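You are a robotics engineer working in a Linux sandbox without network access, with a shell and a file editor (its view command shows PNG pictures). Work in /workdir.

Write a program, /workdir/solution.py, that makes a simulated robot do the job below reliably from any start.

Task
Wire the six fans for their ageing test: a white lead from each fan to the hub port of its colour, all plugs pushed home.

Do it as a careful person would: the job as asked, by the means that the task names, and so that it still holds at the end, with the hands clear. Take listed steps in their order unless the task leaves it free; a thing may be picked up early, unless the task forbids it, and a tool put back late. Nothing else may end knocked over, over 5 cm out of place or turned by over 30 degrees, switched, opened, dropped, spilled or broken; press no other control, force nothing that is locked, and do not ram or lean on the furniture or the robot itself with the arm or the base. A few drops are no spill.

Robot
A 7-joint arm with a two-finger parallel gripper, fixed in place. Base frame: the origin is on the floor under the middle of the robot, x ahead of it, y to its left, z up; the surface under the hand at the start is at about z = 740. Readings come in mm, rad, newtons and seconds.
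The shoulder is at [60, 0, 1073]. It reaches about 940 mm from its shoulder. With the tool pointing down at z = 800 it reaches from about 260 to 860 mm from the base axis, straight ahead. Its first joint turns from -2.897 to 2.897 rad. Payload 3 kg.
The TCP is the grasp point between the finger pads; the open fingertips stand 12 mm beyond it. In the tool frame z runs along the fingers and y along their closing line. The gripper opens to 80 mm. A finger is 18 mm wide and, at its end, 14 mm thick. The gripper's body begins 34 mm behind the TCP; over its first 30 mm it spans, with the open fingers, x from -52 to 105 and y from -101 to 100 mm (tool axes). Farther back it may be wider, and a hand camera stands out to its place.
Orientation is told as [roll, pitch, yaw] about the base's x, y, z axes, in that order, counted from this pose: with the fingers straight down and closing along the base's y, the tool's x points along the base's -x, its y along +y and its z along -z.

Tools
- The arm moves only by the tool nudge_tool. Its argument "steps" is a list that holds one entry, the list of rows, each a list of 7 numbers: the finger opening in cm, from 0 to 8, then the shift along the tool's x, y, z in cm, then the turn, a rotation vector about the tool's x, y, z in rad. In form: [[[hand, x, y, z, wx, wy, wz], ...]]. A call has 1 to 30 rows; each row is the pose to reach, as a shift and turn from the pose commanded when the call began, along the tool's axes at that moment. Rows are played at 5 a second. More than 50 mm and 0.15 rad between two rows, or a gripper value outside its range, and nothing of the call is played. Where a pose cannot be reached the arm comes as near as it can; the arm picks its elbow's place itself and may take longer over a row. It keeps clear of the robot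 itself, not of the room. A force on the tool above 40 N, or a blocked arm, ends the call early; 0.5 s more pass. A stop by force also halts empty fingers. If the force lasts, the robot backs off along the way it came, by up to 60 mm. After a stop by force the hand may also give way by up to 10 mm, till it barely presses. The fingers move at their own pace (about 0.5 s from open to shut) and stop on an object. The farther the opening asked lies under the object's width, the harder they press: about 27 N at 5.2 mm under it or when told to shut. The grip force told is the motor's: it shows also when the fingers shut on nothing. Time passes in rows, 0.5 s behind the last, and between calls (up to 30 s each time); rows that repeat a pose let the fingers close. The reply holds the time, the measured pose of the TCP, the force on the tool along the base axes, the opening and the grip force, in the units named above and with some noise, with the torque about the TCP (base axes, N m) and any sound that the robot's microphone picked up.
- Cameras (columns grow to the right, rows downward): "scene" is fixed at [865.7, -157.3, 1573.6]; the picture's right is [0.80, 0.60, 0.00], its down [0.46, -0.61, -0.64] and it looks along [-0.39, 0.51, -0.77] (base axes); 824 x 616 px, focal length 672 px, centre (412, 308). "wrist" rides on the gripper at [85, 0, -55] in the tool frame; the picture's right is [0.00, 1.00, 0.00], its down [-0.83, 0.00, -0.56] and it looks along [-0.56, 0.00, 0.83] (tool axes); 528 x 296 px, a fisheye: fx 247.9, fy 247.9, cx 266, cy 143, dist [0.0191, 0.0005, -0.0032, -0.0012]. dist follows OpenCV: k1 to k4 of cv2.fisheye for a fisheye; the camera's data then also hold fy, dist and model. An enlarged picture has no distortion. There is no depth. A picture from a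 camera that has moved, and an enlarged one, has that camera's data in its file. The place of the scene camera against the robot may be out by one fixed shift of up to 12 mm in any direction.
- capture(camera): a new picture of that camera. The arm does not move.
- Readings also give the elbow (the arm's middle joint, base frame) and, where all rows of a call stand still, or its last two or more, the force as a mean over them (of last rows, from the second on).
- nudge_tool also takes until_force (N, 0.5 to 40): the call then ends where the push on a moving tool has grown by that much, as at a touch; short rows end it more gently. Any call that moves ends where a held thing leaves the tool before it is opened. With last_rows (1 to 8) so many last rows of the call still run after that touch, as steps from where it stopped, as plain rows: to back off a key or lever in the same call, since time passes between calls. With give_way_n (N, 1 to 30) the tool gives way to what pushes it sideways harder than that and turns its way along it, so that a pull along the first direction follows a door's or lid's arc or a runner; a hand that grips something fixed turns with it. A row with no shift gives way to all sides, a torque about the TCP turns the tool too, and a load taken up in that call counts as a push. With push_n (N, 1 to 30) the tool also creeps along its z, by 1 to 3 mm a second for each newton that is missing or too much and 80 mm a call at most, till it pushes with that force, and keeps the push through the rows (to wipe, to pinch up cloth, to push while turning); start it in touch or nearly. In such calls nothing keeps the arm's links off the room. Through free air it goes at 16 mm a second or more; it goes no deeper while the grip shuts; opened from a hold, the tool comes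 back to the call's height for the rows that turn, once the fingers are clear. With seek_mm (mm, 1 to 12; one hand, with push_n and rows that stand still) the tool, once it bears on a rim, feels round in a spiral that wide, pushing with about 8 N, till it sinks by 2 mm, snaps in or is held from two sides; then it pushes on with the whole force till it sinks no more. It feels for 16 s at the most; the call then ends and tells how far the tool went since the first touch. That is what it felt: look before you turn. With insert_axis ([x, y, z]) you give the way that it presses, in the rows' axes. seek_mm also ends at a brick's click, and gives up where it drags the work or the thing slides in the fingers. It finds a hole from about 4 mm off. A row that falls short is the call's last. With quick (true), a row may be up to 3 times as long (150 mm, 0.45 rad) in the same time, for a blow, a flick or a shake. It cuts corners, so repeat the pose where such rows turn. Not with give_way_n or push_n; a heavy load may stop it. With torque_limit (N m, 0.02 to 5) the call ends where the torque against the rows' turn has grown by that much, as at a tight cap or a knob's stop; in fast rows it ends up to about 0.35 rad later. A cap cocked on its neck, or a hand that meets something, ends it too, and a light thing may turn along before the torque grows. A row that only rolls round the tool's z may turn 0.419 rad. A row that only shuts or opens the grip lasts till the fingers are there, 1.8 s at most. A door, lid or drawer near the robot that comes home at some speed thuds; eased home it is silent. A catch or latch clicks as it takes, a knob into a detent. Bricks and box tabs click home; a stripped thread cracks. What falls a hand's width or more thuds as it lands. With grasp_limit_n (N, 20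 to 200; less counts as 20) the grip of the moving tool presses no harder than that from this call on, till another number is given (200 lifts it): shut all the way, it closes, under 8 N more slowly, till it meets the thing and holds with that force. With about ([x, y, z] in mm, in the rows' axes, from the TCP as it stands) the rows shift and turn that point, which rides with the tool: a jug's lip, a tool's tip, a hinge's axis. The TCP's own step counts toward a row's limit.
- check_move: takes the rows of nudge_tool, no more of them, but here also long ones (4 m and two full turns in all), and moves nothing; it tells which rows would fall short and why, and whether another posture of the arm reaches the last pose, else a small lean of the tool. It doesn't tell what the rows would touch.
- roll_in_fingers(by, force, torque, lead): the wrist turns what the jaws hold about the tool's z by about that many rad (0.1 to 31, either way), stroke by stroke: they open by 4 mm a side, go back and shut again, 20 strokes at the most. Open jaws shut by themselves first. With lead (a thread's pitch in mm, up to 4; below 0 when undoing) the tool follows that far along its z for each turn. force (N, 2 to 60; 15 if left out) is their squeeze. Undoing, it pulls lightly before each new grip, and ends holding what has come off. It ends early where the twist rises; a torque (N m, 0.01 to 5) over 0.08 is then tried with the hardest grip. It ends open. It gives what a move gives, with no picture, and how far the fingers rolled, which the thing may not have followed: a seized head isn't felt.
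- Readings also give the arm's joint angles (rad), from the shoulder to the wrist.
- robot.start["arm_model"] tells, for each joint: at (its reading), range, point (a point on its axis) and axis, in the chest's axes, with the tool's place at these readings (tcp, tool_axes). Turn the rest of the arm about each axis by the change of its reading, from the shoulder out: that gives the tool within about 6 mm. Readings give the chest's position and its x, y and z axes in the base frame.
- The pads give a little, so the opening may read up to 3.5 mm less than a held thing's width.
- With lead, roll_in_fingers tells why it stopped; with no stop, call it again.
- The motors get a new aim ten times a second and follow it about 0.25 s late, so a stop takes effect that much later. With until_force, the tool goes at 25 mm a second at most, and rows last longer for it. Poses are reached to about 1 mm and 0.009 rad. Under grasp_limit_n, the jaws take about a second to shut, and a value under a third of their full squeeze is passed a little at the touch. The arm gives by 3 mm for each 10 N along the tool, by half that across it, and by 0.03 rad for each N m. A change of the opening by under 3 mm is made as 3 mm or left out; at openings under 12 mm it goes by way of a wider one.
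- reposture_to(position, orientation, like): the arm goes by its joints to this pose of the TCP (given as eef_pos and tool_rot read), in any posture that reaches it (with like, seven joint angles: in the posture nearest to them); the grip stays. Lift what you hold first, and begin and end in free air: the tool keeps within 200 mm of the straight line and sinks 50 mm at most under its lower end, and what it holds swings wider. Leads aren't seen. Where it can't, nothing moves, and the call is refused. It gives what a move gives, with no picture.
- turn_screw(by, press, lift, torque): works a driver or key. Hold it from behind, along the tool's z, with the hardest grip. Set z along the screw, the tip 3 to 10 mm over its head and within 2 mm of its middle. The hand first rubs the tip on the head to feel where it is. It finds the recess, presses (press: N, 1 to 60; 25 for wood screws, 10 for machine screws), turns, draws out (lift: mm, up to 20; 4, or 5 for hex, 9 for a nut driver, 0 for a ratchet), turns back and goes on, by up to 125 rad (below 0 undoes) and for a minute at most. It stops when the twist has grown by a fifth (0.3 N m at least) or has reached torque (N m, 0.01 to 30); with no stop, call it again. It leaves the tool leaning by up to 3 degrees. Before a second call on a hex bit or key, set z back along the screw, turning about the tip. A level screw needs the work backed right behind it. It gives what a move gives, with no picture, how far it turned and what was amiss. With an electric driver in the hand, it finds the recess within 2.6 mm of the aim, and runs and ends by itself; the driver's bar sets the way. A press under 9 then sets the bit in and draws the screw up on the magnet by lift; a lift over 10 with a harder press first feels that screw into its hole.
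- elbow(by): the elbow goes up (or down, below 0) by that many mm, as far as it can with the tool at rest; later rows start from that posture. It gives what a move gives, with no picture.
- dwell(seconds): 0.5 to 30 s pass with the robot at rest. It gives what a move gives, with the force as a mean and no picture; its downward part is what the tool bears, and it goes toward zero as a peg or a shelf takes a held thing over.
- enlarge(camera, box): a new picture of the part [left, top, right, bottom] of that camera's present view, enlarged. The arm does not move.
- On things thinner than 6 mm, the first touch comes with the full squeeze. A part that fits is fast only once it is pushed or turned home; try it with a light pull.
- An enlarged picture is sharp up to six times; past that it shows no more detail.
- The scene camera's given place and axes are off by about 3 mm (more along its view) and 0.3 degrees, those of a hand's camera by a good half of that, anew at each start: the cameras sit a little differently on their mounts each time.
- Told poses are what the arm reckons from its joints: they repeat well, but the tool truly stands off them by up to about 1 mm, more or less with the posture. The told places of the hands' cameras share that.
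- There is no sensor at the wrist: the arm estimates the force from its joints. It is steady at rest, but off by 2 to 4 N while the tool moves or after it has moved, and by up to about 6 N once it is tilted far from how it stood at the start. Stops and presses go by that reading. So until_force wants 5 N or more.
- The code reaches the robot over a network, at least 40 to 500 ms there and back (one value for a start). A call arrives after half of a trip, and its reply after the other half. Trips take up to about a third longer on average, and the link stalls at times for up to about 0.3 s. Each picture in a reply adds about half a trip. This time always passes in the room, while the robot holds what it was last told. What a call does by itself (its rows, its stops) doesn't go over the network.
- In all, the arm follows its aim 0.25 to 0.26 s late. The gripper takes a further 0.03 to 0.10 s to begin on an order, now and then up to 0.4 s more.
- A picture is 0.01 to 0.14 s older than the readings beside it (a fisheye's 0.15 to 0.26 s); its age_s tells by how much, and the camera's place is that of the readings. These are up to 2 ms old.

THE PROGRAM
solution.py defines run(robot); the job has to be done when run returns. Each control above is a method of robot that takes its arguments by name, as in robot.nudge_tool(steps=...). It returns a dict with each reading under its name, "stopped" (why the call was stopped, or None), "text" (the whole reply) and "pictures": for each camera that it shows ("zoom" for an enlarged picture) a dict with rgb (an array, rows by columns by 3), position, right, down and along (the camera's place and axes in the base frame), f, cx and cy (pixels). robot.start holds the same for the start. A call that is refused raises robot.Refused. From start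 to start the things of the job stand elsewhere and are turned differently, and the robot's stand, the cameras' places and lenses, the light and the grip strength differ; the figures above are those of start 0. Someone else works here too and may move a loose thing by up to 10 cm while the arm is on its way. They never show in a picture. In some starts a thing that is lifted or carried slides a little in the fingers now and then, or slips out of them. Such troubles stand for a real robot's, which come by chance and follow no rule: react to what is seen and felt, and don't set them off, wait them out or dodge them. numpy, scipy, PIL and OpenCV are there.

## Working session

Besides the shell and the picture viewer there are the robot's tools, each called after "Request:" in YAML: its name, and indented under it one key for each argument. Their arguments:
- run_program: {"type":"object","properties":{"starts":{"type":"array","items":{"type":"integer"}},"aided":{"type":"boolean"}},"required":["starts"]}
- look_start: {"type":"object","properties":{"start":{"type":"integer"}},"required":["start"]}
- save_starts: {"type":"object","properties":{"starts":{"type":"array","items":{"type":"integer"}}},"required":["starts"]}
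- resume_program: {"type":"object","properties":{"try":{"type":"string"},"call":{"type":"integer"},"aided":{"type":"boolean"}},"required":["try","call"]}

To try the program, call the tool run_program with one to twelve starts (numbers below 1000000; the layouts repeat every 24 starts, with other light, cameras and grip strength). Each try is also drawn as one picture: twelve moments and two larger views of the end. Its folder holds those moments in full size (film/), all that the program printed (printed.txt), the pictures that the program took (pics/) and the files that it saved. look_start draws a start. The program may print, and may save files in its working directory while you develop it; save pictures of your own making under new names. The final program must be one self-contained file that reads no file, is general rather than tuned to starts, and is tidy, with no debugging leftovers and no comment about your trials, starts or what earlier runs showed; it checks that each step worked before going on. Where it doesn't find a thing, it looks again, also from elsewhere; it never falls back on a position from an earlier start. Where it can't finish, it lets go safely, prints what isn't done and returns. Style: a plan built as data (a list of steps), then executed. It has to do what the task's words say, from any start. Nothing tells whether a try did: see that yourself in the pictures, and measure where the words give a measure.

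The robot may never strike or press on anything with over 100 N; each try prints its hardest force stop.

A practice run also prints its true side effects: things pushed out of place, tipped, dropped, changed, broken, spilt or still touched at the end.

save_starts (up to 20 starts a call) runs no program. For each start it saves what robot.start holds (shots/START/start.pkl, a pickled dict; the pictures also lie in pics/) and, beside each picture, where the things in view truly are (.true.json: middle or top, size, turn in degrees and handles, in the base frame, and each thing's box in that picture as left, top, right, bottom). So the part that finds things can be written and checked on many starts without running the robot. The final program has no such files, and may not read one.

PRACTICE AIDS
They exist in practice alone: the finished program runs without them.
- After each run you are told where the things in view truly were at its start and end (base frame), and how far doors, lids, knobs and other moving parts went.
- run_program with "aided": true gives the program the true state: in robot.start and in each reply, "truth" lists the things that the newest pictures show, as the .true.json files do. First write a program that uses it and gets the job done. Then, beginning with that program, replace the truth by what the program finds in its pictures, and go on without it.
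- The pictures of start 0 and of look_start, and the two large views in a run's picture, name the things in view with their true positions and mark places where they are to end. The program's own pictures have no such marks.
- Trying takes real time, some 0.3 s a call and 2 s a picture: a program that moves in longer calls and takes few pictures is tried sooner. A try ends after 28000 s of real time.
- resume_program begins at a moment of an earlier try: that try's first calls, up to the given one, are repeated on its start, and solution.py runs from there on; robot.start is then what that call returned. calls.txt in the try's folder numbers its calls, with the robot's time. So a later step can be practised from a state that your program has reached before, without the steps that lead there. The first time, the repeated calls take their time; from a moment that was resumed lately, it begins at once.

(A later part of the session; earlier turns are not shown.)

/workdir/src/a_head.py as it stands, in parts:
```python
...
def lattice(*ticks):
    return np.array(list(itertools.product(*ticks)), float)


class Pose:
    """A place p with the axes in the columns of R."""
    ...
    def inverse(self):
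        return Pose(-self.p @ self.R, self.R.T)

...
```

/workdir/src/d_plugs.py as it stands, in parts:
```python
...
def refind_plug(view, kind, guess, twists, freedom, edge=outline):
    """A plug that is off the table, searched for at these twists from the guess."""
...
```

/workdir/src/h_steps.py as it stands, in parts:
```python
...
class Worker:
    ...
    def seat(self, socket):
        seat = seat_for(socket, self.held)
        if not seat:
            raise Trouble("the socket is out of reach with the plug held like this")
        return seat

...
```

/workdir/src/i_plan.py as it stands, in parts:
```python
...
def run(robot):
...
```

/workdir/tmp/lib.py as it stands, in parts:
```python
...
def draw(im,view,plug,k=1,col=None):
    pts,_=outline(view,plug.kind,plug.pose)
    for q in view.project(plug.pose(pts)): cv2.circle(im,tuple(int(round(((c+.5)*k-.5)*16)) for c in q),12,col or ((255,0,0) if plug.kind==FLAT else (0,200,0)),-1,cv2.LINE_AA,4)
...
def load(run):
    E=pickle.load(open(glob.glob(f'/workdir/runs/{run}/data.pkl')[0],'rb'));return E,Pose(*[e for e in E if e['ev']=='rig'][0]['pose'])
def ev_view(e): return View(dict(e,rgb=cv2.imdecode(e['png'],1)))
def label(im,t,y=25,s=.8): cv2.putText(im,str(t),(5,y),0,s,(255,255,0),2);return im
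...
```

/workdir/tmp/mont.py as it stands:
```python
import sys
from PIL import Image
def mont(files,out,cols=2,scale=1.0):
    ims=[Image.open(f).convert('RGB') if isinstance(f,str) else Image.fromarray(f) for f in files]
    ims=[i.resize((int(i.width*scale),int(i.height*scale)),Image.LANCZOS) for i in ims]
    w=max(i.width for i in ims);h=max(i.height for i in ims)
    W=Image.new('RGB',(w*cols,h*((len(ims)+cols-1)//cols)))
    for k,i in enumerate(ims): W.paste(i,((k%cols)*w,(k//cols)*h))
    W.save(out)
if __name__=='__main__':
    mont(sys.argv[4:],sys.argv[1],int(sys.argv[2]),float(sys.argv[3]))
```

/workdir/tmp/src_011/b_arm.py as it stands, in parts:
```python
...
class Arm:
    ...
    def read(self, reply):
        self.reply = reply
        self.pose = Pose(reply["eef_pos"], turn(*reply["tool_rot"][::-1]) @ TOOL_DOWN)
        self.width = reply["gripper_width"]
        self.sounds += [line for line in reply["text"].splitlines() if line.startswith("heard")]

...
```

```bash
cd /workdir && cat src/c_rig.py src/e_trace.py; cat tmp/lib.py tmp/lg.py tmp/t47.py tmp/t26.py tmp/sv.py
```

```text
# ---------------------------------------------------------------- finding the rig

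def spot_hub(view, around, radius, yaws, scale):
    """The best match for the row of coloured labels on the hub's black top: score, rig pose."""
    count, pitch = int(2 * radius / scale), int(round(PORT_PITCH / scale))
    best = 0.0, None
    for yaw in yaws:
        plane = Pose(around + HUB_HEIGHT * UP, turn(yaw)) @ Pose([-radius, -radius, 0])
        rgb, covered = view.flatten(plane, scale, (count, count))
        light = np.log(rgb.astype(np.float32) + 30)
        light[~covered] = np.nan
        box = np.ones(int(24 / scale) | 1, np.float32)
        mean = cv2.sepFilter2D(light, -1, box / len(box), box / len(box))
        red, green, blue = cv2.split(mean)
        value, tint = np.maximum(np.maximum(red, green), blue), (red - green) + 1j * (green - blue)
        behind = int(round(32 / scale))
        contrast = np.minimum(value[:, :-behind] - value[:, behind:], 1.2)
        change = np.minimum(abs(tint[pitch:] - tint[:-pitch]), 0.8)[:, :-behind]
        rows = count - 5 * pitch
        score = np.nan_to_num(np.min([contrast[k * pitch:][:rows] for k in range(6)], 0)
                              * np.mean([change[k * pitch:][:rows] for k in range(5)], 0))
        row, column = np.unravel_index(score.argmax(), score.shape)
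        if score[row, column] > best[0]:
            origin = [column * scale - 16, row * scale + 2.5 * PORT_PITCH, -HUB_HEIGHT]
            best = score[row, column], plane @ Pose(origin)
    return best


def spot_holes(view, middle, half_width, scale):
    """The sockets seen round this pose on the rig's front: (match, kind, place, colour) each."""
    half_height = 18
    plane = middle @ Pose([0, -half_width, -half_height], np.roll(np.eye(3), 1, 0))
    rgb, _ = view.flatten(plane, scale, (int(2 * half_width / scale), int(2 * half_height / scale)))
    vivid = 2.0 * rgb.max(2).astype(np.float32) - rgb.min(2)
    y, z = np.meshgrid(*(scale * np.arange(-round(half / scale), round(half / scale) + 1) for half in (11, 7)))
    outside = {FLAT: np.maximum(abs(y) - 7.0, abs(z) - 3.2), ROUND: np.hypot(y, z) - 3.7}
    holes = []
    for kind, distance in outside.items():
        template = np.clip(distance / 0.8 + 0.5, 0, 1).astype(np.float32)
        match = cv2.matchTemplate(vivid, template, cv2.TM_CCOEFF_NORMED)
        peaks = (match == ndimage.maximum_filter(match, int(15 / scale))) & (match > 0.65)
        for row, column in np.argwhere(peaks):
            surround = rgb[row:row + len(y), column:column + len(y[0])][distance > 1].astype(float)
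            colour = np.median(surround, 0)
            even = np.percentile(norm(surround - colour), 85) < 0.25 * norm(colour)
            if even and np.ptp(colour) > 0.12 * colour.max() + 5:
                place = plane([column * scale + y.max(), row * scale + z.max(), 0])
                holes.append((match[row, column], kind, place, colour))
    return [hole for hole in holes
            if not any(other[0] > hole[0] and norm(other[2] - hole[2]) < 20 for other in holes)]


def hue(colour):
    red, green, blue = colour
    return np.arctan2(np.sqrt(3) * (green - blue), 2 * red - green - blue)


def colour_name(colour):
    names = {"orange": 28, "yellow": 55, "green": 130, "blue": 210, "purple": 265, "pink": 340}
    return min(names, key=lambda name: abs(wrap(hue(colour) - np.radians(names[name]))))


Socket = namedtuple("Socket", "kind colour pose")
Rig = namedtuple("Rig", "pose circuits")


def measure_rig(arm, guess):
    """Look closely at the hub and both rows of fans; a circuit is {FLAT: port, ROUND: fan}."""
    def look_at_row(rig, side, kind, count):
        for back, aside, height in ((120, 0, 175), (135, 25, 200), (110, -25, 165)):
            arm.reach(camera_pose(rig([-back, 0.9 * side + aside, height]), rig.yaw, CAMERA_LEAN))
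            middle = rig @ Pose([0, side, SOCKET_HEIGHT])
            view = arm.look(middle([[0, -130, 0], [0, 130, 0]]))
            holes = [hole for hole in spot_holes(view, middle, 135, 0.2) if hole[1] == kind]
            if len(holes) == count:
                holes.sort(key=lambda hole: hole[2] @ rig.R[:, 1])
                return view, np.array([hole[2] for hole in holes]), [hole[3] for hole in holes]
        raise Trouble(f"cannot make out the {kind} sockets")

    view, ports, port_colours = look_at_row(guess, 0, FLAT, 6)
    ports = np.array([view.slide(port, ports.mean(0), UP) for port in ports])
    step = np.polyfit(np.arange(6), ports, 1)[0]
    ports = view.eye.p + (ports - view.eye.p) * PORT_PITCH / norm(step)
    rig = Pose(ports.mean(0) - SOCKET_HEIGHT * UP, turn(np.arctan2(-step[0], step[1])))
    fans, fan_colours = [], []
    for side in (-250, 250):
        view, places, colours = look_at_row(rig, side, ROUND, 3)
        fans += [view.slide(place, ports.mean(0), UP) for place in places]
        fan_colours += colours
    apart = np.array([[abs(wrap(hue(fan) - hue(port))) for port in port_colours] for fan in fan_colours])
    pairs = linear_sum_assignment(apart ** 2)
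    if apart[pairs].max() > 0.5:
        raise Trouble("the fans' colours do not match the hub's")
    circuits = []
    for fan, port in zip(*pairs):
        name = colour_name(fan_colours[fan])
        circuits.append({FLAT: Socket(FLAT, name, Pose(ports[port], rig.R)),
                         ROUND: Socket(ROUND, name, Pose(fans[fan], rig.R))})
    return Rig(rig, circuits)


def overviews(arm):
    """Pictures in which to search for the hub: the scene's, then the wrist's all round."""
    yield View(arm.robot.start["pictures"]["scene"])
    for yaw in np.clip(bearing(arm.pose.p) + np.array([0.0, 0.7, -0.7, -1.4, 1.4]), -1.6, 1.6):
        ahead = Pose(NOMINAL_TABLE * UP, turn(yaw))
        arm.reach(camera_pose(ahead([450, 0, 480]), yaw, 0.5))
        yield arm.look(ahead(lattice((450, 900), (-380, 380), (HUB_HEIGHT,))))
        yield View(arm.call("capture", camera="scene")["pictures"]["scene"])


def find_rig(arm):
    for view in overviews(arm):
        yaws = np.radians(np.arange(-120, 121, 4))
        score, guess = spot_hub(view, np.array([400, 0, NOMINAL_TABLE]), 950, yaws, 4.0)
        if score < 0.1:
            continue
        try:
            arm.reach(camera_pose(guess([-220, 0, 450]), guess.yaw, 0.35))
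            arm.calibrate()
            view = arm.look(guess(lattice((-70, 110), (-190, 190), (HUB_HEIGHT,))))
            score, guess = spot_hub(view, guess.p, 200, guess.yaw + np.radians(np.arange(-8, 9)), 2.0)
            if score > 0.1:
                return measure_rig(arm, guess)
        except Trouble as trouble:
            print(f"Looking for the hub again: {trouble}.")
    raise Trouble("the hub and the fans were not found")


# ---------------------------------------------------------------- following the cables

def cable_end(top, plug):
    """Where a plug's cable starts in the picture (in mm) and its heading there."""
    start, onward = top.project(plug.pose([[BOOT_END, 0, 0], [BOOT_END - 5, 0, 0]])) * top.scale
    return start, np.arctan2(*(onward - start)[::-1])


def unlike_cable(top, places, angles):
    """How little the picture looks like a cable that runs through these places at these angles."""
    across = heading(angles + np.pi / 2)
    pixels = places / top.scale
    slant = ((pixels - top.centre) * across).sum(-1) / top.f
    radius = across * (np.hypot(1, slant) * CABLE_RADIUS / top.scale)[..., None]
    left_out, left, middle, right, right_out = (sample(top.white, pixels + k * radius)
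                                                for k in (-1.5, -0.5, 0, 0.5, 1.5))
    core = np.minimum(middle, np.minimum(left, right))
    edges = np.clip(np.array([core - left_out, core - right_out]) / (0.75 * np.maximum(middle, 0.3)), 0, 1)
    return 1.5 * np.clip(1 - core / 0.5, 0, 1) + 1.0 * (1 - edges.max(0)) + 0.15 * (1 - edges.min(0))


def follow_cable(top, plug, others):
    """The likeliest course of the cable from a plug to each of the others: {index: (cost, path)}.

    Under the index None is its course as far as it can be seen, whatever it ends in.
    """
    bends = np.array([0, 0.04, 0.09, 0.15, 0.22, 0.32, 0.45])
    bends = np.r_[bends, -bends[1:]]
    place, angle = cable_end(top, plug)
    places, angles, bend, cost = place[None], np.array([angle]), np.zeros(1), np.zeros(1)
    goals = [cable_end(top, other) for other in others]
    history, arrivals = [(places, None)], {None: (0.0, 0, 0)}
    for step in range(1, int(1.2 * CABLE_LENGTH / STRIDE)):
        parent, new_bend = np.repeat(np.arange(len(cost)), len(bends)), np.tile(bends, len(cost))
        places = places[parent] + STRIDE * heading(angles[parent] + new_bend / 2)
        angles = angles[parent] + new_bend
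        cost = (cost[parent] + unlike_cable(top, places, angles)
                + 3 * new_bend ** 2 + 8 * (new_bend - bend[parent]) ** 2)
        keep = np.argsort(cost)
        keep = keep[cost[keep] < cost.min() + 22]
        state = np.column_stack([places, wrap(angles) * 12])
        for cell, most in ((0.7, 1), (8.0, 10)):
            cells = np.floor(state[keep] / cell) @ [1e8, 1e4, 1]
            order = np.argsort(cells, kind="stable")
            rank = np.arange(len(keep)) - np.searchsorted(cells[order], cells[order])
            keep = keep[np.sort(order[rank < most])]
        keep = keep[np.argsort(cost[keep] + 12 * (sample(top.white, places[keep] / top.scale) < 0.3))[:400]]
        places, angles, bend, cost = places[keep], angles[keep], new_bend[keep], cost[keep]
        history.append((places, parent[keep]))
        if step * STRIDE <= CABLE_LENGTH:
            arrivals[None] = min(arrivals[None], (cost.min() - 0.6 * step, step, cost.argmin()))
        wrong_length = 3 * np.log1p(((step * STRIDE - CABLE_LENGTH) / 15) ** 2)
        for index, (goal, goal_angle) in enumerate(goals):
            apart = norm(places - goal)
            total = cost + wrong_length + 0.15 * apart ** 2 + 6 * wrap(angles + np.pi - goal_angle) ** 2
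            best = total.argmin()
            if apart[best] < 8 and total[best] < arrivals.get(index, (np.inf,))[0]:
                arrivals[index] = total[best], step, best
    courses = {}
    for index, (total, step, best) in arrivals.items():
        path = []
        for places, parents in history[step::-1]:
            path.append(places[best])
            best = None if parents is None else parents[best]
        courses[index] = total, top.on_table(np.array(path[::-1]) / top.scale)
    return courses


def resampled(path, count):
    run = np.r_[0, np.cumsum(norm(np.diff(path, axis=0)))]
    return np.column_stack([np.interp(np.linspace(0, run[-1], count), run, values) for values in path.T])


def underpasses(top, path, other):
    """Where a cable passes beneath another, and how surely: its middle line is shaded there, the other's is not."""
    places = resampled(path, 900)
    lines = [top.project(line) for line in (places, resampled(other, 900))]
    gaps, found = cdist(*lines) * top.scale, []
    for spans in ndimage.find_objects(ndimage.label(gaps < 5)[0]):
        if gaps[spans].min() < 2.5:
            shades = [sample(top.white, line[span]) + 0.01 for line, span in zip(lines, spans)]
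            own, others = (shade.min() / np.percentile(shade, 75) for shade in shades)
            found.append((places[spans[0]].mean(0), np.clip(0.5 + (others - own) / 0.16, 0, 1)))
    return found
import glob,json,pickle,time,sys,os
sys.path.insert(0,'/workdir/tmp')
from PIL import Image
from mont import mont
for _f in sorted(glob.glob('/workdir/src/[a-y]_*.py')): exec(compile(open(_f).read(),_f,'exec'))
def pic(f):
    p=json.load(open(f[:-3]+'json'));p['rgb']=np.array(Image.open(f).convert('RGB'));p['position']=np.array(p['position']);return p
np.set_printoptions(linewidth=200,suppress=True)
def draw(im,view,plug,k=1,col=None):
    pts,_=outline(view,plug.kind,plug.pose)
    for q in view.project(plug.pose(pts)): cv2.circle(im,tuple(int(round(((c+.5)*k-.5)*16)) for c in q),12,col or ((255,0,0) if plug.kind==FLAT else (0,200,0)),-1,cv2.LINE_AA,4)
def grey(top): return np.repeat(np.clip(top.white*200,0,255).astype(np.uint8)[...,None],3,2)
def load(run):
    E=pickle.load(open(glob.glob(f'/workdir/runs/{run}/data.pkl')[0],'rb'));return E,Pose(*[e for e in E if e['ev']=='rig'][0]['pose'])
def ev_view(e): return View(dict(e,rgb=cv2.imdecode(e['png'],1)))
def label(im,t,y=25,s=.8): cv2.putText(im,str(t),(5,y),0,s,(255,255,0),2);return im
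class FakeArm:
    def __init__(s,views): s.v=list(views)
    def travel(s,*a): pass
    def look(s,*a): return s.v.pop(0)
def fake_bench(circ,rig,views):
    R=Rig(rig,[{k:Socket(k,c[k][0],Pose(c[k][1],rig.R)) for k in c} for c in circ]);return Bench(FakeArm(views),R)
def replay(run,n):
    E,rig=load(run);b=fake_bench([e for e in E if e['ev']=='rig'][0]['circ'],rig,[ev_view(e) for e in E if e.get('ctx')=='survey' and e['n']==n])
    S=[s for c in b.rig.circuits for s in c.values()]
    for k,p,R,m,so in [e for e in E if e['ev']=='survey' and e['n']==n][0]['plugs']:
        if so: s=min(S,key=lambda s:norm(s.pose.p-p));b.plugs[k].append(Plug(k,Pose(p,R),m,s));b.home.add(s)
    b.survey();return b
import sys,re
run=sys.argv[1];lo=int(sys.argv[2]) if len(sys.argv)>2 else 0;hi=int(sys.argv[3]) if len(sys.argv)>3 else 999;n=0;out=''
for l in open(f'/workdir/runs/{run}/log.txt'):
    w=l.split(None,2)
    if len(w)<3: continue
    t=re.sub(r'\s+',' ',w[2]).strip();t=re.sub(r'(\d)\.\d*',r'\1',t) if t.startswith('grip') else t;t=t.replace('[ ','[').replace(' ]',']')
    if t.startswith('survey'): n=int(t.split()[1]);t='\n'+re.sub(r' sure.*','',t)[7:].replace(' [6, 6]','')
    elif re.match(r'c\d',t):
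        if not re.search('pop|stopped|thud|left',t) or 'snap' in t: continue
        t=re.sub(r' miss .*? F',' F',t)
    elif t in('let_go','carry','push_home','check_seat','review','draw_clear') or 'first had' in t or t.startswith('PLAN') and '-p' not in sys.argv or n==0: continue
    t=re.sub(r' open .*','',t);t='|'.join(t.split('|')[:2]) if t.startswith('SHIFTS') else t
    if lo<=n<=hi: out+=t.replace('TROUBLE','!')+'; '
print(out)
exec(open('/workdir/tmp/lib.py').read())
from multiprocessing import Pool
def one(run):
    E,rig=load(run);out=[]
    for e in E:
        if e.get('ctx')=='check_seat':
            v=ev_view(e);k,c,p=e['socket'];seat=Pose(p,rig.R)@Pose([-13,0,0])
            s=refind_plug(v,k,seat,lattice(range(-9,4),range(-2,3),*[(0,)]*4),(3,1,.3,.02,.03,.1));d=seat.inverse@s.pose
            out.append((run[9:],e['call'],k[0]+c[:3],round(float(d.p[0]),1),round(float(np.degrees(d.yaw)),1),round(float(s.match),2)))
    return out
R=sum(Pool(2).map(one,sys.argv[1:]),[]);print(len(R),np.percentile([r[3:] for r in R],[2,50,98],axis=0).T.tolist());print([r for r in R if r[3]<-1.5 or abs(r[4])>2 or r[5]<.8])
exec(open('/workdir/tmp/lib.py').read())
ims=[]
for run,K,C in [('010_start5','flat','yellow'),('010_start5','round','pink'),('010_start9','flat','yellow'),('010_start23','round','pink')]:
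    E,rig=load(run)
    for e in E:
        if e.get('ctx')=='check_seat' and e['socket'][:2]==(K,C):
            v=ev_view(e);k,c,p=e['socket'];seat=Pose(p,rig.R)@Pose([-13,0,0])
            s=refind_plug(v,k,seat,lattice(range(-9, 4), range(-2, 3), *[(0,)] * 4),(3, 1, 0.3, 0.02, 0.03, 0.1))
            t='%s c%d %.1f %.0f'%(run[9:],e['call'],seat.inverse(s.pose.p)[0],np.degrees((seat.inverse@s.pose).yaw))
            q=v.project(p).astype(int);h=int(v.f*13/v.eye.inverse(p)[2])
            ims.append(label(cv2.resize(cv2.getRectSubPix(v.rgb,(2*h,2*h),tuple(map(float,q)))[::-1,::-1],(160,160)),t,14,.5))
mont(ims,'tmp/a.png',12,1)
import sys,glob,cv2,numpy as np
sys.path.insert(0,'/workdir/tmp')
from mont import mont
run=sys.argv[1];sel=[int(a) for a in sys.argv[2:]]
fs=sorted(glob.glob(f'/workdir/runs/{run}/survey*.png'))
if sel: fs=[f for f in fs if int(f[-6:-4]) in sel]
ims=[]
for f in fs:
    im=cv2.imread(f)[40:500,80:1150,::-1].copy();cv2.putText(im,f[-6:-4],(10,440),0,1.5,(255,255,0),2);ims.append(im)
mont(ims,'/workdir/tmp/a.png',*((4,.45) if len(ims)>9 else (3,.58) if len(ims)>4 else (2,.75)))
```

```bash
cd /workdir && ls runs | grep 012; grep -h "NOT HOME" runs/012_*/log.txt | head -0; for r in runs/012_*; do echo $r; grep "NOT HOME" $r/log.txt; done; timeout 550 python3 tmp/t47.py $(ls runs | grep 012_)
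```

```text
012_start1
012_start12
012_start13
012_start15
012_start16
012_start2
012_start5
012_start9
runs/012_start1
runs/012_start12
 513   407 NOT HOME round yellow False
runs/012_start13
runs/012_start15
runs/012_start16
runs/012_start2
 933   636 NOT HOME round orange True
runs/012_start5
 856   567 NOT HOME round green False
1062   732 NOT HOME round orange False
1612  1070 NOT HOME round yellow False
runs/012_start9
 604   419 NOT HOME round yellow False
 609   423 NOT HOME flat yellow False
271 [[-0.4, 0.4, 1.0600000000000023], [-0.3, 0.0, 0.5600000000000023], [0.634, 1.0, 1.0]]
[('12', 275, 'ryel', -0.4, 0.9, 0.48), ('2', 549, 'rgre', 0.6, 3.5, 1.0), ('2', 622, 'rgre', 0.8, 3.5, 1.0), ('5', 273, 'rora', -0.1, 0.0, 0.75), ('5', 528, 'rgre', -0.9, -1.5, 0.4), ('5', 677, 'rora', -0.0, -0.1, 0.57), ('5', 1009, 'rora', 0.5, 0.2, 0.76), ('5', 1022, 'rora', 1.0, 0.2, 0.75), ('5', 1025, 'ryel', -1.2, 3.7, 0.32), ('5', 1185, 'rora', 1.0, 0.5, 0.77), ('5', 1198, 'rora', 0.9, 0.4, 0.73), ('9', 367, 'ryel', -1.0, 0.7, 0.22), ('9', 373, 'fyel', 0.5, 0.6, 0.36)]
```

```bash
cd /workdir && cat > tmp/t48.py <<'E'
exec(open('/workdir/tmp/lib.py').read())
ims=[]
for a in sys.argv[1:]:
    run,*cs=a.split(',');E,rig=load(run)
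    for e in E:
        if e.get('ctx')=='check_seat' and str(e['call']) in cs:
            v=ev_view(e);k,c,p=e['socket'];seat=Pose(p,rig.R)@Pose([-13,0,0])
            s=refind_plug(v,k,seat,lattice(range(-9, 4), range(-2, 3), *[(0,)] * 4),(3, 1, 0.3, 0.02, 0.03, 0.1))
            t='%s c%d %.1f %.0f m%.2f'%(run[9:],e['call'],seat.inverse(s.pose.p)[0],np.degrees((seat.inverse@s.pose).yaw),s.match)
            im=v.rgb.copy();draw(im,v,s);print(im.shape,rig.inverse(v.eye.p).round())
            ims.append(label(cv2.resize(im[::-1,::-1],(440,int(440*im.shape[0]/im.shape[1]))),t,18,.6))
mont(ims,'tmp/a.png',4,1)
E
python3 tmp/t48.py 012_start12,275 012_start2,549 012_start5,273,528,677,1025 012_start9,367,373
```

```text
(528, 528, 3) [ -85. -250.  167.]
(528, 528, 3) [-86. 250. 170.]
(528, 528, 3) [-156. -284.  166.]
(528, 528, 3) [-84. 251. 166.]
(528, 528, 3) [-157. -283.  166.]
(528, 528, 3) [-124. -228.  166.]
(528, 528, 3) [ -87. -249.  167.]
(528, 528, 3) [-87. -90. 168.]
```

View /workdir/tmp/a.png

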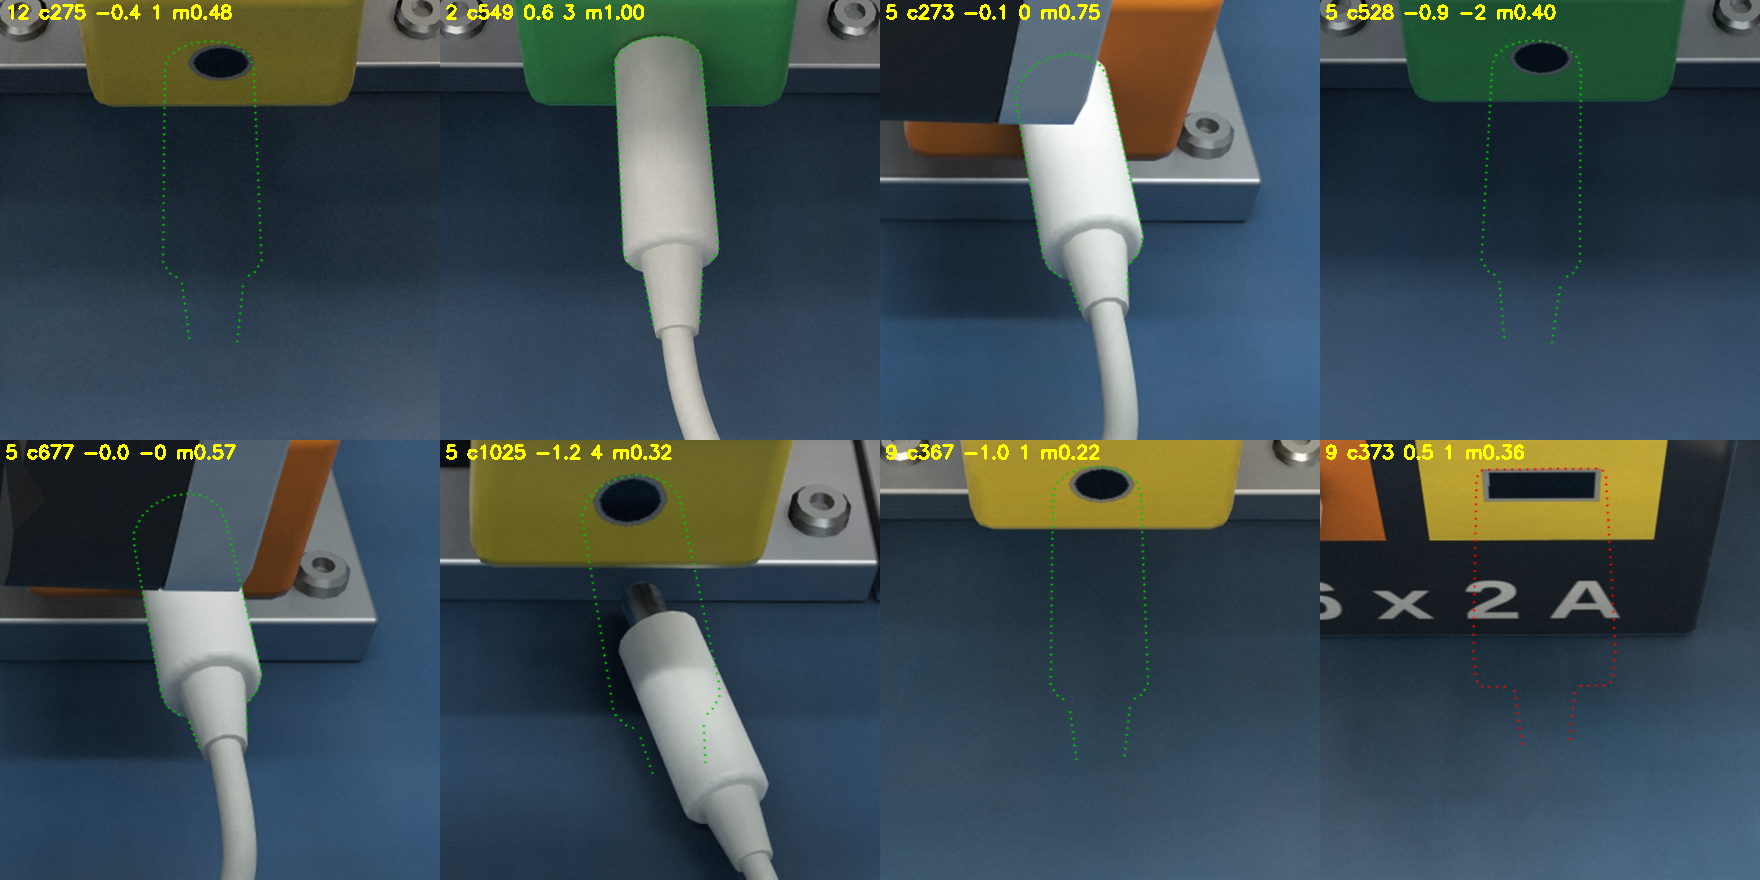

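```bash
cd /workdir && python3 tmp/lg.py 012_start12 8 16; python3 tmp/lg.py 012_start9 8 18; python3 tmp/lg.py 012_start2 18 30
```

```text
8; ! review other leads lie differently now; 
9; take flat blue; grip [-41 28 15] [-0 -21 -13]; 
10; take round blue; grip [-74 -31 13] [0 -5 0]; 
11; take flat orange; SHIFTS 29 plug [-86 -202] | 9 b47 [-202 -294] ; grip [-129 -188 12] [0 0 -20]; c270 plug [-245. -285. 3.5] [0. 0.1 -20.4] F [2. -1.7 0.4] w 2.2 24.9 heard: pop; inspect; NOT HOME round yellow False; ! inspect a plug is not home; 
12; take round yellow; grip [-166 -207 13] [0 -5 59]; 
13; ! review other leads lie differently now; 
14; take flat orange; grip [-185 -297 13] [0 -5 -90]; 
15; take round orange; grip [-128 -281 13] [0 -5 -18]; 
16; take flat green; SHIFTS 16 plug [-187 172] | 4 b0 [-159 225] ; grip [-187 171 15] [0 0 1]; 

8; make_way round; SHIFTS 24 plug [-15 210] | 5 b0 [-70 234] ; grip [-23 209 15] [0 -21 6]; 
9; take flat pink; grip [-95 143 13] [0 -5 -18]; 
10; take round pink; grip [-134 53 13] [0 -5 -14]; SLID 1.9 0.5; 
11; ! review other leads lie differently now; 
12; take flat orange; grip [-25 -361 14] [0 -17 37]; 
13 [6, 5]; take round orange; SHIFTS 21 plug [32 -384] | 10 b59 [-67 -323] ; grip [-51 -324 13] [0 -11 -8]; 
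14; take round orange; SHIFTS 3 plug [-77 -255] | 18 b95 [-158 -191] ; grip [-172 -244 12] [0 0 -15]; 
15; take round orange; SHIFTS 22 plug [-154 -185] | 6 b0 [-251 -237] ; grip [-143 -185 12] [0 0 -1]; c362 plug [-240.8 -237.4 8.1] [-0.1 0. -2.] F [1.8 0.1 2.3] w 9.9 27.5 heard: pop, pop; inspect; NOT HOME round yellow False; NOT HOME flat yellow False; ! inspect a plug is not home; 
16; take round orange; SHIFTS 26 plug [-246 -236] | 6 b0 [-216 -233] ; grip [-245 -236 15] [0 0 -24]; 
17; take round orange; grip [-219 -232 13] [0 -5 -27]; 
18; take flat green; grip [-27 291 14] [0 -11 10]; 

18; take flat purple; grip [-59 180 13] [0 -5 6]; 
19; take round pink; grip [-97 372 13] [-0 -5 -24]; SLID 1.6 1.2; 
20; take flat pink; grip [-33 401 14] [-0 -11 -2]; 
21; inspect; NOT HOME round orange True; ! inspect a plug is not home; 
22; take round orange; draw_out round; grip [-19 -330 50] [-0 -17 -0]; c567 plug [-35.1 -330.9 41.8] [0.1 -0.2 -0.] F [-0.5 0.5 0.3] w 9.6 24.8 heard: pop; 
23; inspect; stand_back; 
```

```bash
cd /workdir && python3 tmp/sv.py 012_start9 12 13 14 15 && cp tmp/a.png tmp/b.png && python3 tmp/sv.py 012_start12 11 12; grep -B3 -A3 "c362 " runs/012_start9/log.txt;  grep -B3 -A3 "c270 " runs/012_start12/log.txt
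```

```text
 584   408    c359 until_force tcp [-144.4 -185.3   15.6] [ 0.  0. -2.] miss [-0.5 -0.3  0.1] F [ 3.8 -0.1  0.2] w 17.0 0.0 
 586   409    c360 until_force tcp [-144.3 -185.1   12.8] [ 0.  0. -2.] miss [-0.4 -0.   0.3] F [ 2.3 -1.1  0.6] w 17.0 0.1 
 588   410    c361  tcp [-144.3 -185.1   12.9] [ 0.  0. -2.] miss [-0.3 -0.   0.4] F [ 2.5 -0.9  0.9] w 9.9 27.1 
 597   413    c362  plug [-240.8 -237.4    8.1] [-0.1  0.  -2. ] miss [ 0.2 -0.5  0.3] F [1.8 0.1 2.3] w 9.9 27.5 heard: pop, pop
 597   413 TROUBLE take the plug first had to be drawn clear
 597   413 let_go
 601   416 inspect
 473   392    c267 until_force tcp [-128.9 -188.1   14.5] [  0.   -0.2 -20.4] miss [ 0.2 -0.1 -0.5] F [-0.  -2.3  0.8] w 12.8 0.1 
 475   394    c268 until_force tcp [-128.9 -187.8   12.2] [  0.   -0.2 -20.4] miss [0.2 0.2 0.2] F [ 0.5 -1.8  1.1] w 12.8 0.0 
 477   396    c269  tcp [-128.9 -187.8   12.2] [  0.   -0.2 -20.4] miss [0.1 0.1 0.2] F [ 0.6 -1.6  0.6] w 2.2 25.6 
 492   400    c270  plug [-245.  -285.     3.5] [  0.    0.1 -20.4] miss [ 0.   0.3 -0.3] F [ 2.  -1.7  0.4] w 2.2 24.9 heard: pop
 492   400 TROUBLE take the plug first had to be drawn clear
 492   400 let_go
 500   403 inspect
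```

View /workdir/tmp/b.png

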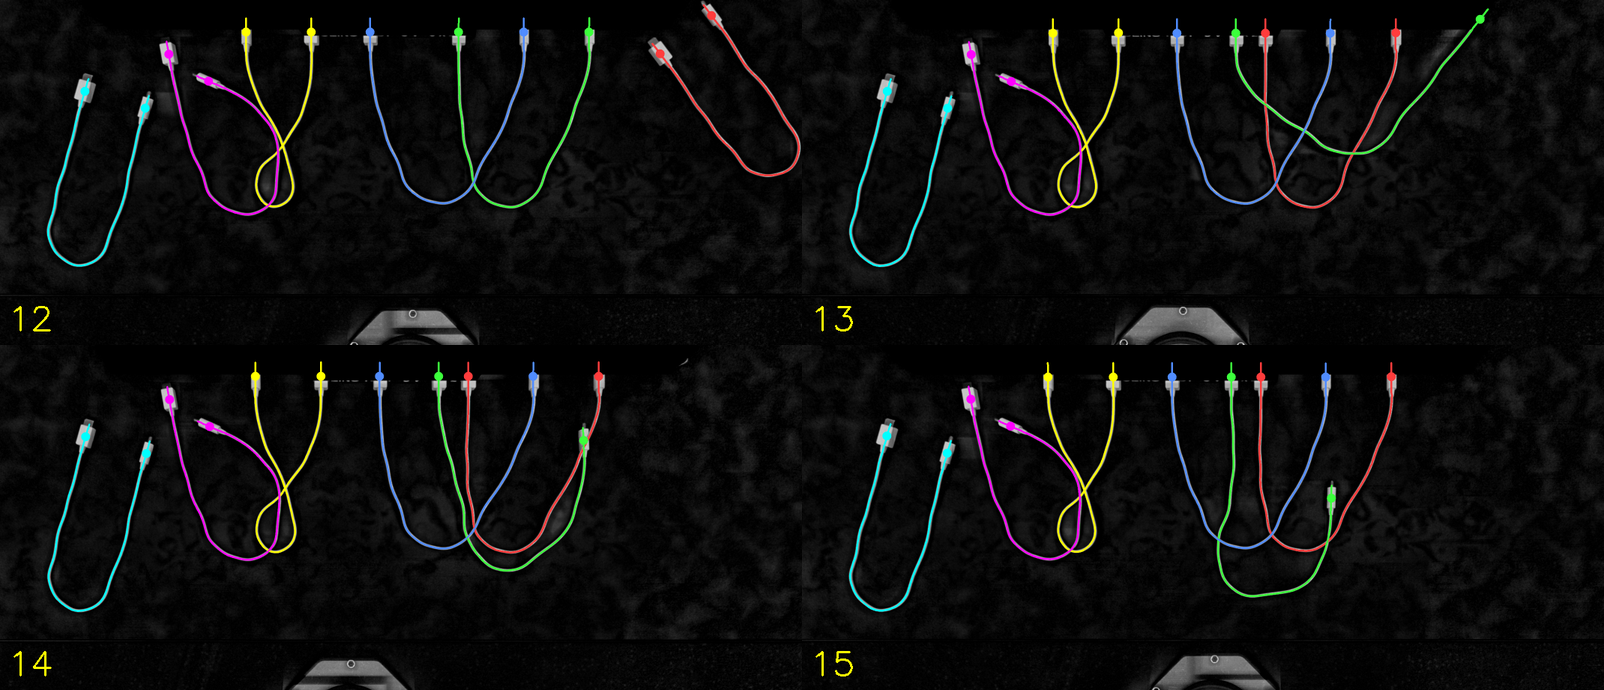

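View /workdir/tmp/a.png

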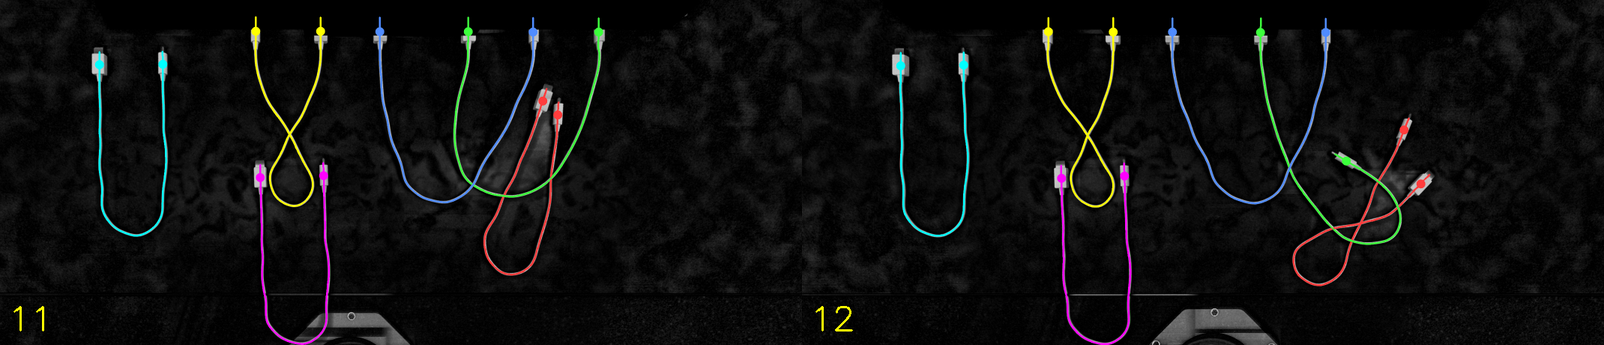

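```bash
cd /workdir && grep -h -B4 -A2 "above 40\|stopped: the force on the tool [^c]" runs/012_start13/log.txt runs/012_start16/log.txt | cut -c1-220; grep -h "stopped" runs/012_*/log.txt | grep -v TOUCH | cut -c1-220; python3 tmp/lg.py 012_start16;  python3 tmp/lg.py 012_start13
```

```text
 520   342    c313  plug [-201.   149.3    7.8] [  0.2  -0.2 -34.5] miss [40.7 -3.2  4. ] F [ 0.8 -0.4 -1.3] w 1.3 42.0 stopped in row 5: the force on the tool passed its limit at 40 N (the readings are from af
 520   342 TROUBLE draw_clear the arm fell short of its goal (stopped in row 5: the force on the tool passed its limit at 40 N (the readings are from after the stop); the commanded pose is now the measured one)
  80    64    c46  plug [-152.6   39.9   10. ] [-0.1 -0.3 45.9] miss [ 2.  -1.3  6.2] F [-0.7  1.9 -0.8] w 2.2 22.2 stopped in row 17: the force on the tool passed its limit at 40 N (the readings are from a
  80    64 TROUBLE draw_clear the arm fell short of its goal (stopped in row 17: the force on the tool passed its limit at 40 N (the readings are from after the stop); the commanded pose is now the measured one)
 223   175    c124  plug [-113.5  -59.9   62.2] [-0.  -0.2  6.9] miss [-40.5  29.6   0.2] F [-0.6  1.4 -2.3] w 0.0 16.5 stopped in row 6: the held thing left the tool
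 223   175 TROUBLE carry the arm fell short of its goal (stopped in row 6: the held thing left the tool; the commanded pose is now the measured one)

1; feel_table; c25 until_force tcp [-121.5 180.1 12.3] [0.1 -5.5 -0.3] F [-1. -1.4 -0.1] w 12.5 0.1 stopped in row 15: TOUCH; TABLE 740.36; 
2; make_way round; SHIFTS 17 plug [-34 -73] | 15 b35 [-134 63] ; grip [-65 -78 12] [0 0 6]; c46 plug [-152.6 39.9 10.] [-0.1 -0.3 45.9] F [-0.7 1.9 -0.8] w 2.2 22.2 stopped in row 17: the force on the tool passed its limit at 40 N (the readings are from a; ! draw_clear the arm fell short of its goal (stopped in row 17: the force on the tool passed its limit at 40 N (the readings are from after the stop); the commanded pose is now the measured one); 
3; take flat orange; grip [-54 -176 14] [-0 -11 21]; 
4; take round orange; grip [-24 -250 14] [0 -17 3]; 
5; take flat yellow; grip [-137 -46 13] [-0 -5 10]; c124 plug [-113.5 -59.9 62.2] [-0. -0.2 6.9] F [-0.6 1.4 -2.3] w 0.0 16.5 stopped in row 6: the held thing left the tool; ! carry the arm fell short of its goal (stopped in row 6: the held thing left the tool; the commanded pose is now the measured one); 
6; take flat yellow; grip [-131 -47 13] [0 -5 11]; 
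7 [6, 5]; take round yellow; SHIFTS 13 plug [-124 -110] | 8 b71 [-120 -182] ; grip [-198 -149 12] [0 0 -12]; 
8; take round yellow; grip [-102 -143 13] [-0 -5 40]; 
9; make_way flat; SHIFTS 17 plug [-71 135] | 7 b0 [-138 269] ; grip [-71 134 12] [0 0 26]; 
10; make_way round; SHIFTS 17 plug [-35 58] | 11 b47 [-79 55] ; grip [-78 30 14] [0 -21 31]; c245 until_force tcp [-78.1 30.4 23.2] [-0.1 -21.6 31.8] F [-2.6 1.2 1.8] w 13.2 0.1 stopped in row 5: TOUCH; ! shut_on the fingers came down on something; 
11; take flat green; grip [-60 7 14] [0 -11 9]; 
12; take round green; SHIFTS 13 plug [-195 56] | 10 b0 [-247 -5] ; grip [-190 46 15] [0 0 79]; 
13; take round green; grip [-257 -3 13] [-0 -5 136]; 
14; take round blue; grip [-181 100 13] [0 -5 -13]; SLID 4.2 3.8; 
15; take flat blue; grip [-200 192 13] [0 -5 79]; 
16; take round pink; grip [-171 61 13] [0 -5 -177]; 
17; take flat pink; grip [-131 257 13] [0 -5 43]; 
18; take round purple; grip [-65 346 13] [-0 -5 -32]; 
19; take flat purple; grip [-19 417 13] [0 -5 -33]; 
20; inspect; stand_back; 

1; feel_table; c25 until_force tcp [-201.6 100.2 12.2] [-0. -5.5 -0.2] F [1.1 -0.6 0.2] w 12.8 0.2 stopped in row 14: TOUCH; TABLE 739.96; 
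2; make_way flat; SHIFTS 24 plug [-49 -128] | 5 b0 [-72 -108] ; grip [-51 -127 14] [0 -11 -11]; 
3; take flat blue; grip [-77 32 13] [-0 -5 -6]; 
4; take round blue; grip [-91 -47 13] [0 -5 -13]; 
5; ! review other leads lie differently now; 
6; take flat green; grip [-80 241 13] [0 -5 -22]; 
7; take round green; grip [-109 145 13] [-0 -5 49]; SLID 2.1 0.4; 
8; take flat yellow; grip [-55 -124 14] [-0 -11 27]; 
9; take round yellow; grip [-98 -196 13] [-0 -5 -35]; 
10; take flat orange; grip [-33 -341 14] [-0 -11 -4]; 
11; take round orange; grip [-23 -364 15] [0 -21 -7]; c280 until_force plug [-25.8 -330.3 41.9] [0.2 -0.1 0.1] F [1. 0.6 -1.6] w 9.4 42.4 stopped in row 3: TOUCH; 
12; take round purple; SHIFTS 24 plug [-69 77] | 11 b131 [-124 93] ; grip [-181 147 12] [0 0 -34]; c313 plug [-201. 149.3 7.8] [0.2 -0.2 -34.5] F [0.8 -0.4 -1.3] w 1.3 42.0 stopped in row 5: the force on the tool passed its limit at 40 N (the readings are from af; ! draw_clear the arm fell short of its goal (stopped in row 5: the force on the tool passed its limit at 40 N (the readings are from after the stop); the commanded pose is now the measured one); 
13; take round purple; grip [-82 101 14] [-0 -11 -11]; 
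14; take flat purple; SHIFTS 18 plug [-24 148] | 8 b0 [-155 75] ; grip [-28 148 15] [-0 -21 -0]; 
15; take flat purple; grip [-133 68 13] [0 -5 -53]; 
16; take round pink; grip [-178 287 13] [0 -5 3]; SLID 1.8 0.6; 
17; take flat pink; grip [-182 369 13] [-0 -5 20]; 
18; inspect; stand_back; 
```

```bash
cd /workdir && cat > tmp/sv2.py <<'E'
import sys,glob,cv2,numpy as np
sys.path.insert(0,'/workdir/tmp')
from mont import mont
ims=[]
for a in sys.argv[1:]:
    run,*ns=a.split(',')
    for n in ns:
        n,*pts=n.split('@')
        im=cv2.imread(f'/workdir/runs/{run}/survey{int(n):02d}.png')[...,::-1].copy()
        for p in pts:
            x,y=map(float,p.split(':'));cv2.circle(im,(int(600-y),int(90-x)),12,(255,128,0),2)
        im=im[40:500,80:1150].copy();cv2.putText(im,run[9:]+' #'+n,(10,440),0,1.3,(255,255,0),2);ims.append(im)
mont(ims,'/workdir/tmp/a.png',*((4,.45) if len(ims)>9 else (3,.58) if len(ims)>4 else (2,.75)))
E
python3 tmp/sv2.py 012_start16,2@-65:-78@-152:40,3,10@-78:30,11 012_start13,12@-181:147@-201:149,13; grep -A8 "c277 " runs/012_start13/log.txt | cut -c1-200
```

```text
 452   302    c277  plug [ -74.1 -329.8   61.9] [ 0.3 -0.1  0.1] miss [-0.3  0.3 -0.1] F [ 0.9  0.8 -1.3] w 9.4 41.9 
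 456   304    c279  plug [ -34.9 -330.    41.9] [ 0.2 -0.1  0.1] miss [-0.2  0.1 -0.1] F [ 1.3 -0.3 -2.2] w 9.4 41.8 
 460   305    c280 until_force plug [ -25.8 -330.3   41.9] [ 0.2 -0.1  0.1] miss [-2.1 -0.2 -0.1] F [ 1.   0.6 -1.6] w 9.4 42.4 stopped in row 3: TOUCH
 465   307    c281  plug [ -73.6 -329.8   62.4] [-0.2  0.1  0.1] miss [0.1 0.4 0.4] F [ 2.6  0.3 -1.4] w 9.4 41.9 
 466   308    c282  plug [ -73.7 -329.7   62. ] [-0.2  0.1  0.1] miss [ 0.   0.4 -0.1] F [ 2.5  0.3 -1.3] w 9.4 41.9 
 470   310    c284  plug [ -34.8 -329.7   43.6] [-0.2  0.2  0.1] miss [-0.1  0.5 -0.4] F [ 1.9  0.9 -2.1] w 9.4 41.9 
 472   311    c285 until_force plug [ -24.7 -330.1   42.7] [-0.2  0.2  0.1] miss [-0.9  0.1 -1.3] F [-1.1 -0.6 -3.6] w 9.4 41.9 
 479   314    c286 until_force plug [ -16.3 -330.2   41.9] [-0.3  0.6  0.2] miss [-9.5  0.  -2. ] F [-0.9 -0.9 -4.1] w 9.4 41.6 heard: snap | stopped in row 15: TOUCH
 480   315    c287  plug [ -16.3 -330.3   41.7] [-0.2  0.1 -0.1] miss [-0.1 -0.1 -0.3] F [ 2.3 -1.4 -7. ] w 9.4 42.2 
```

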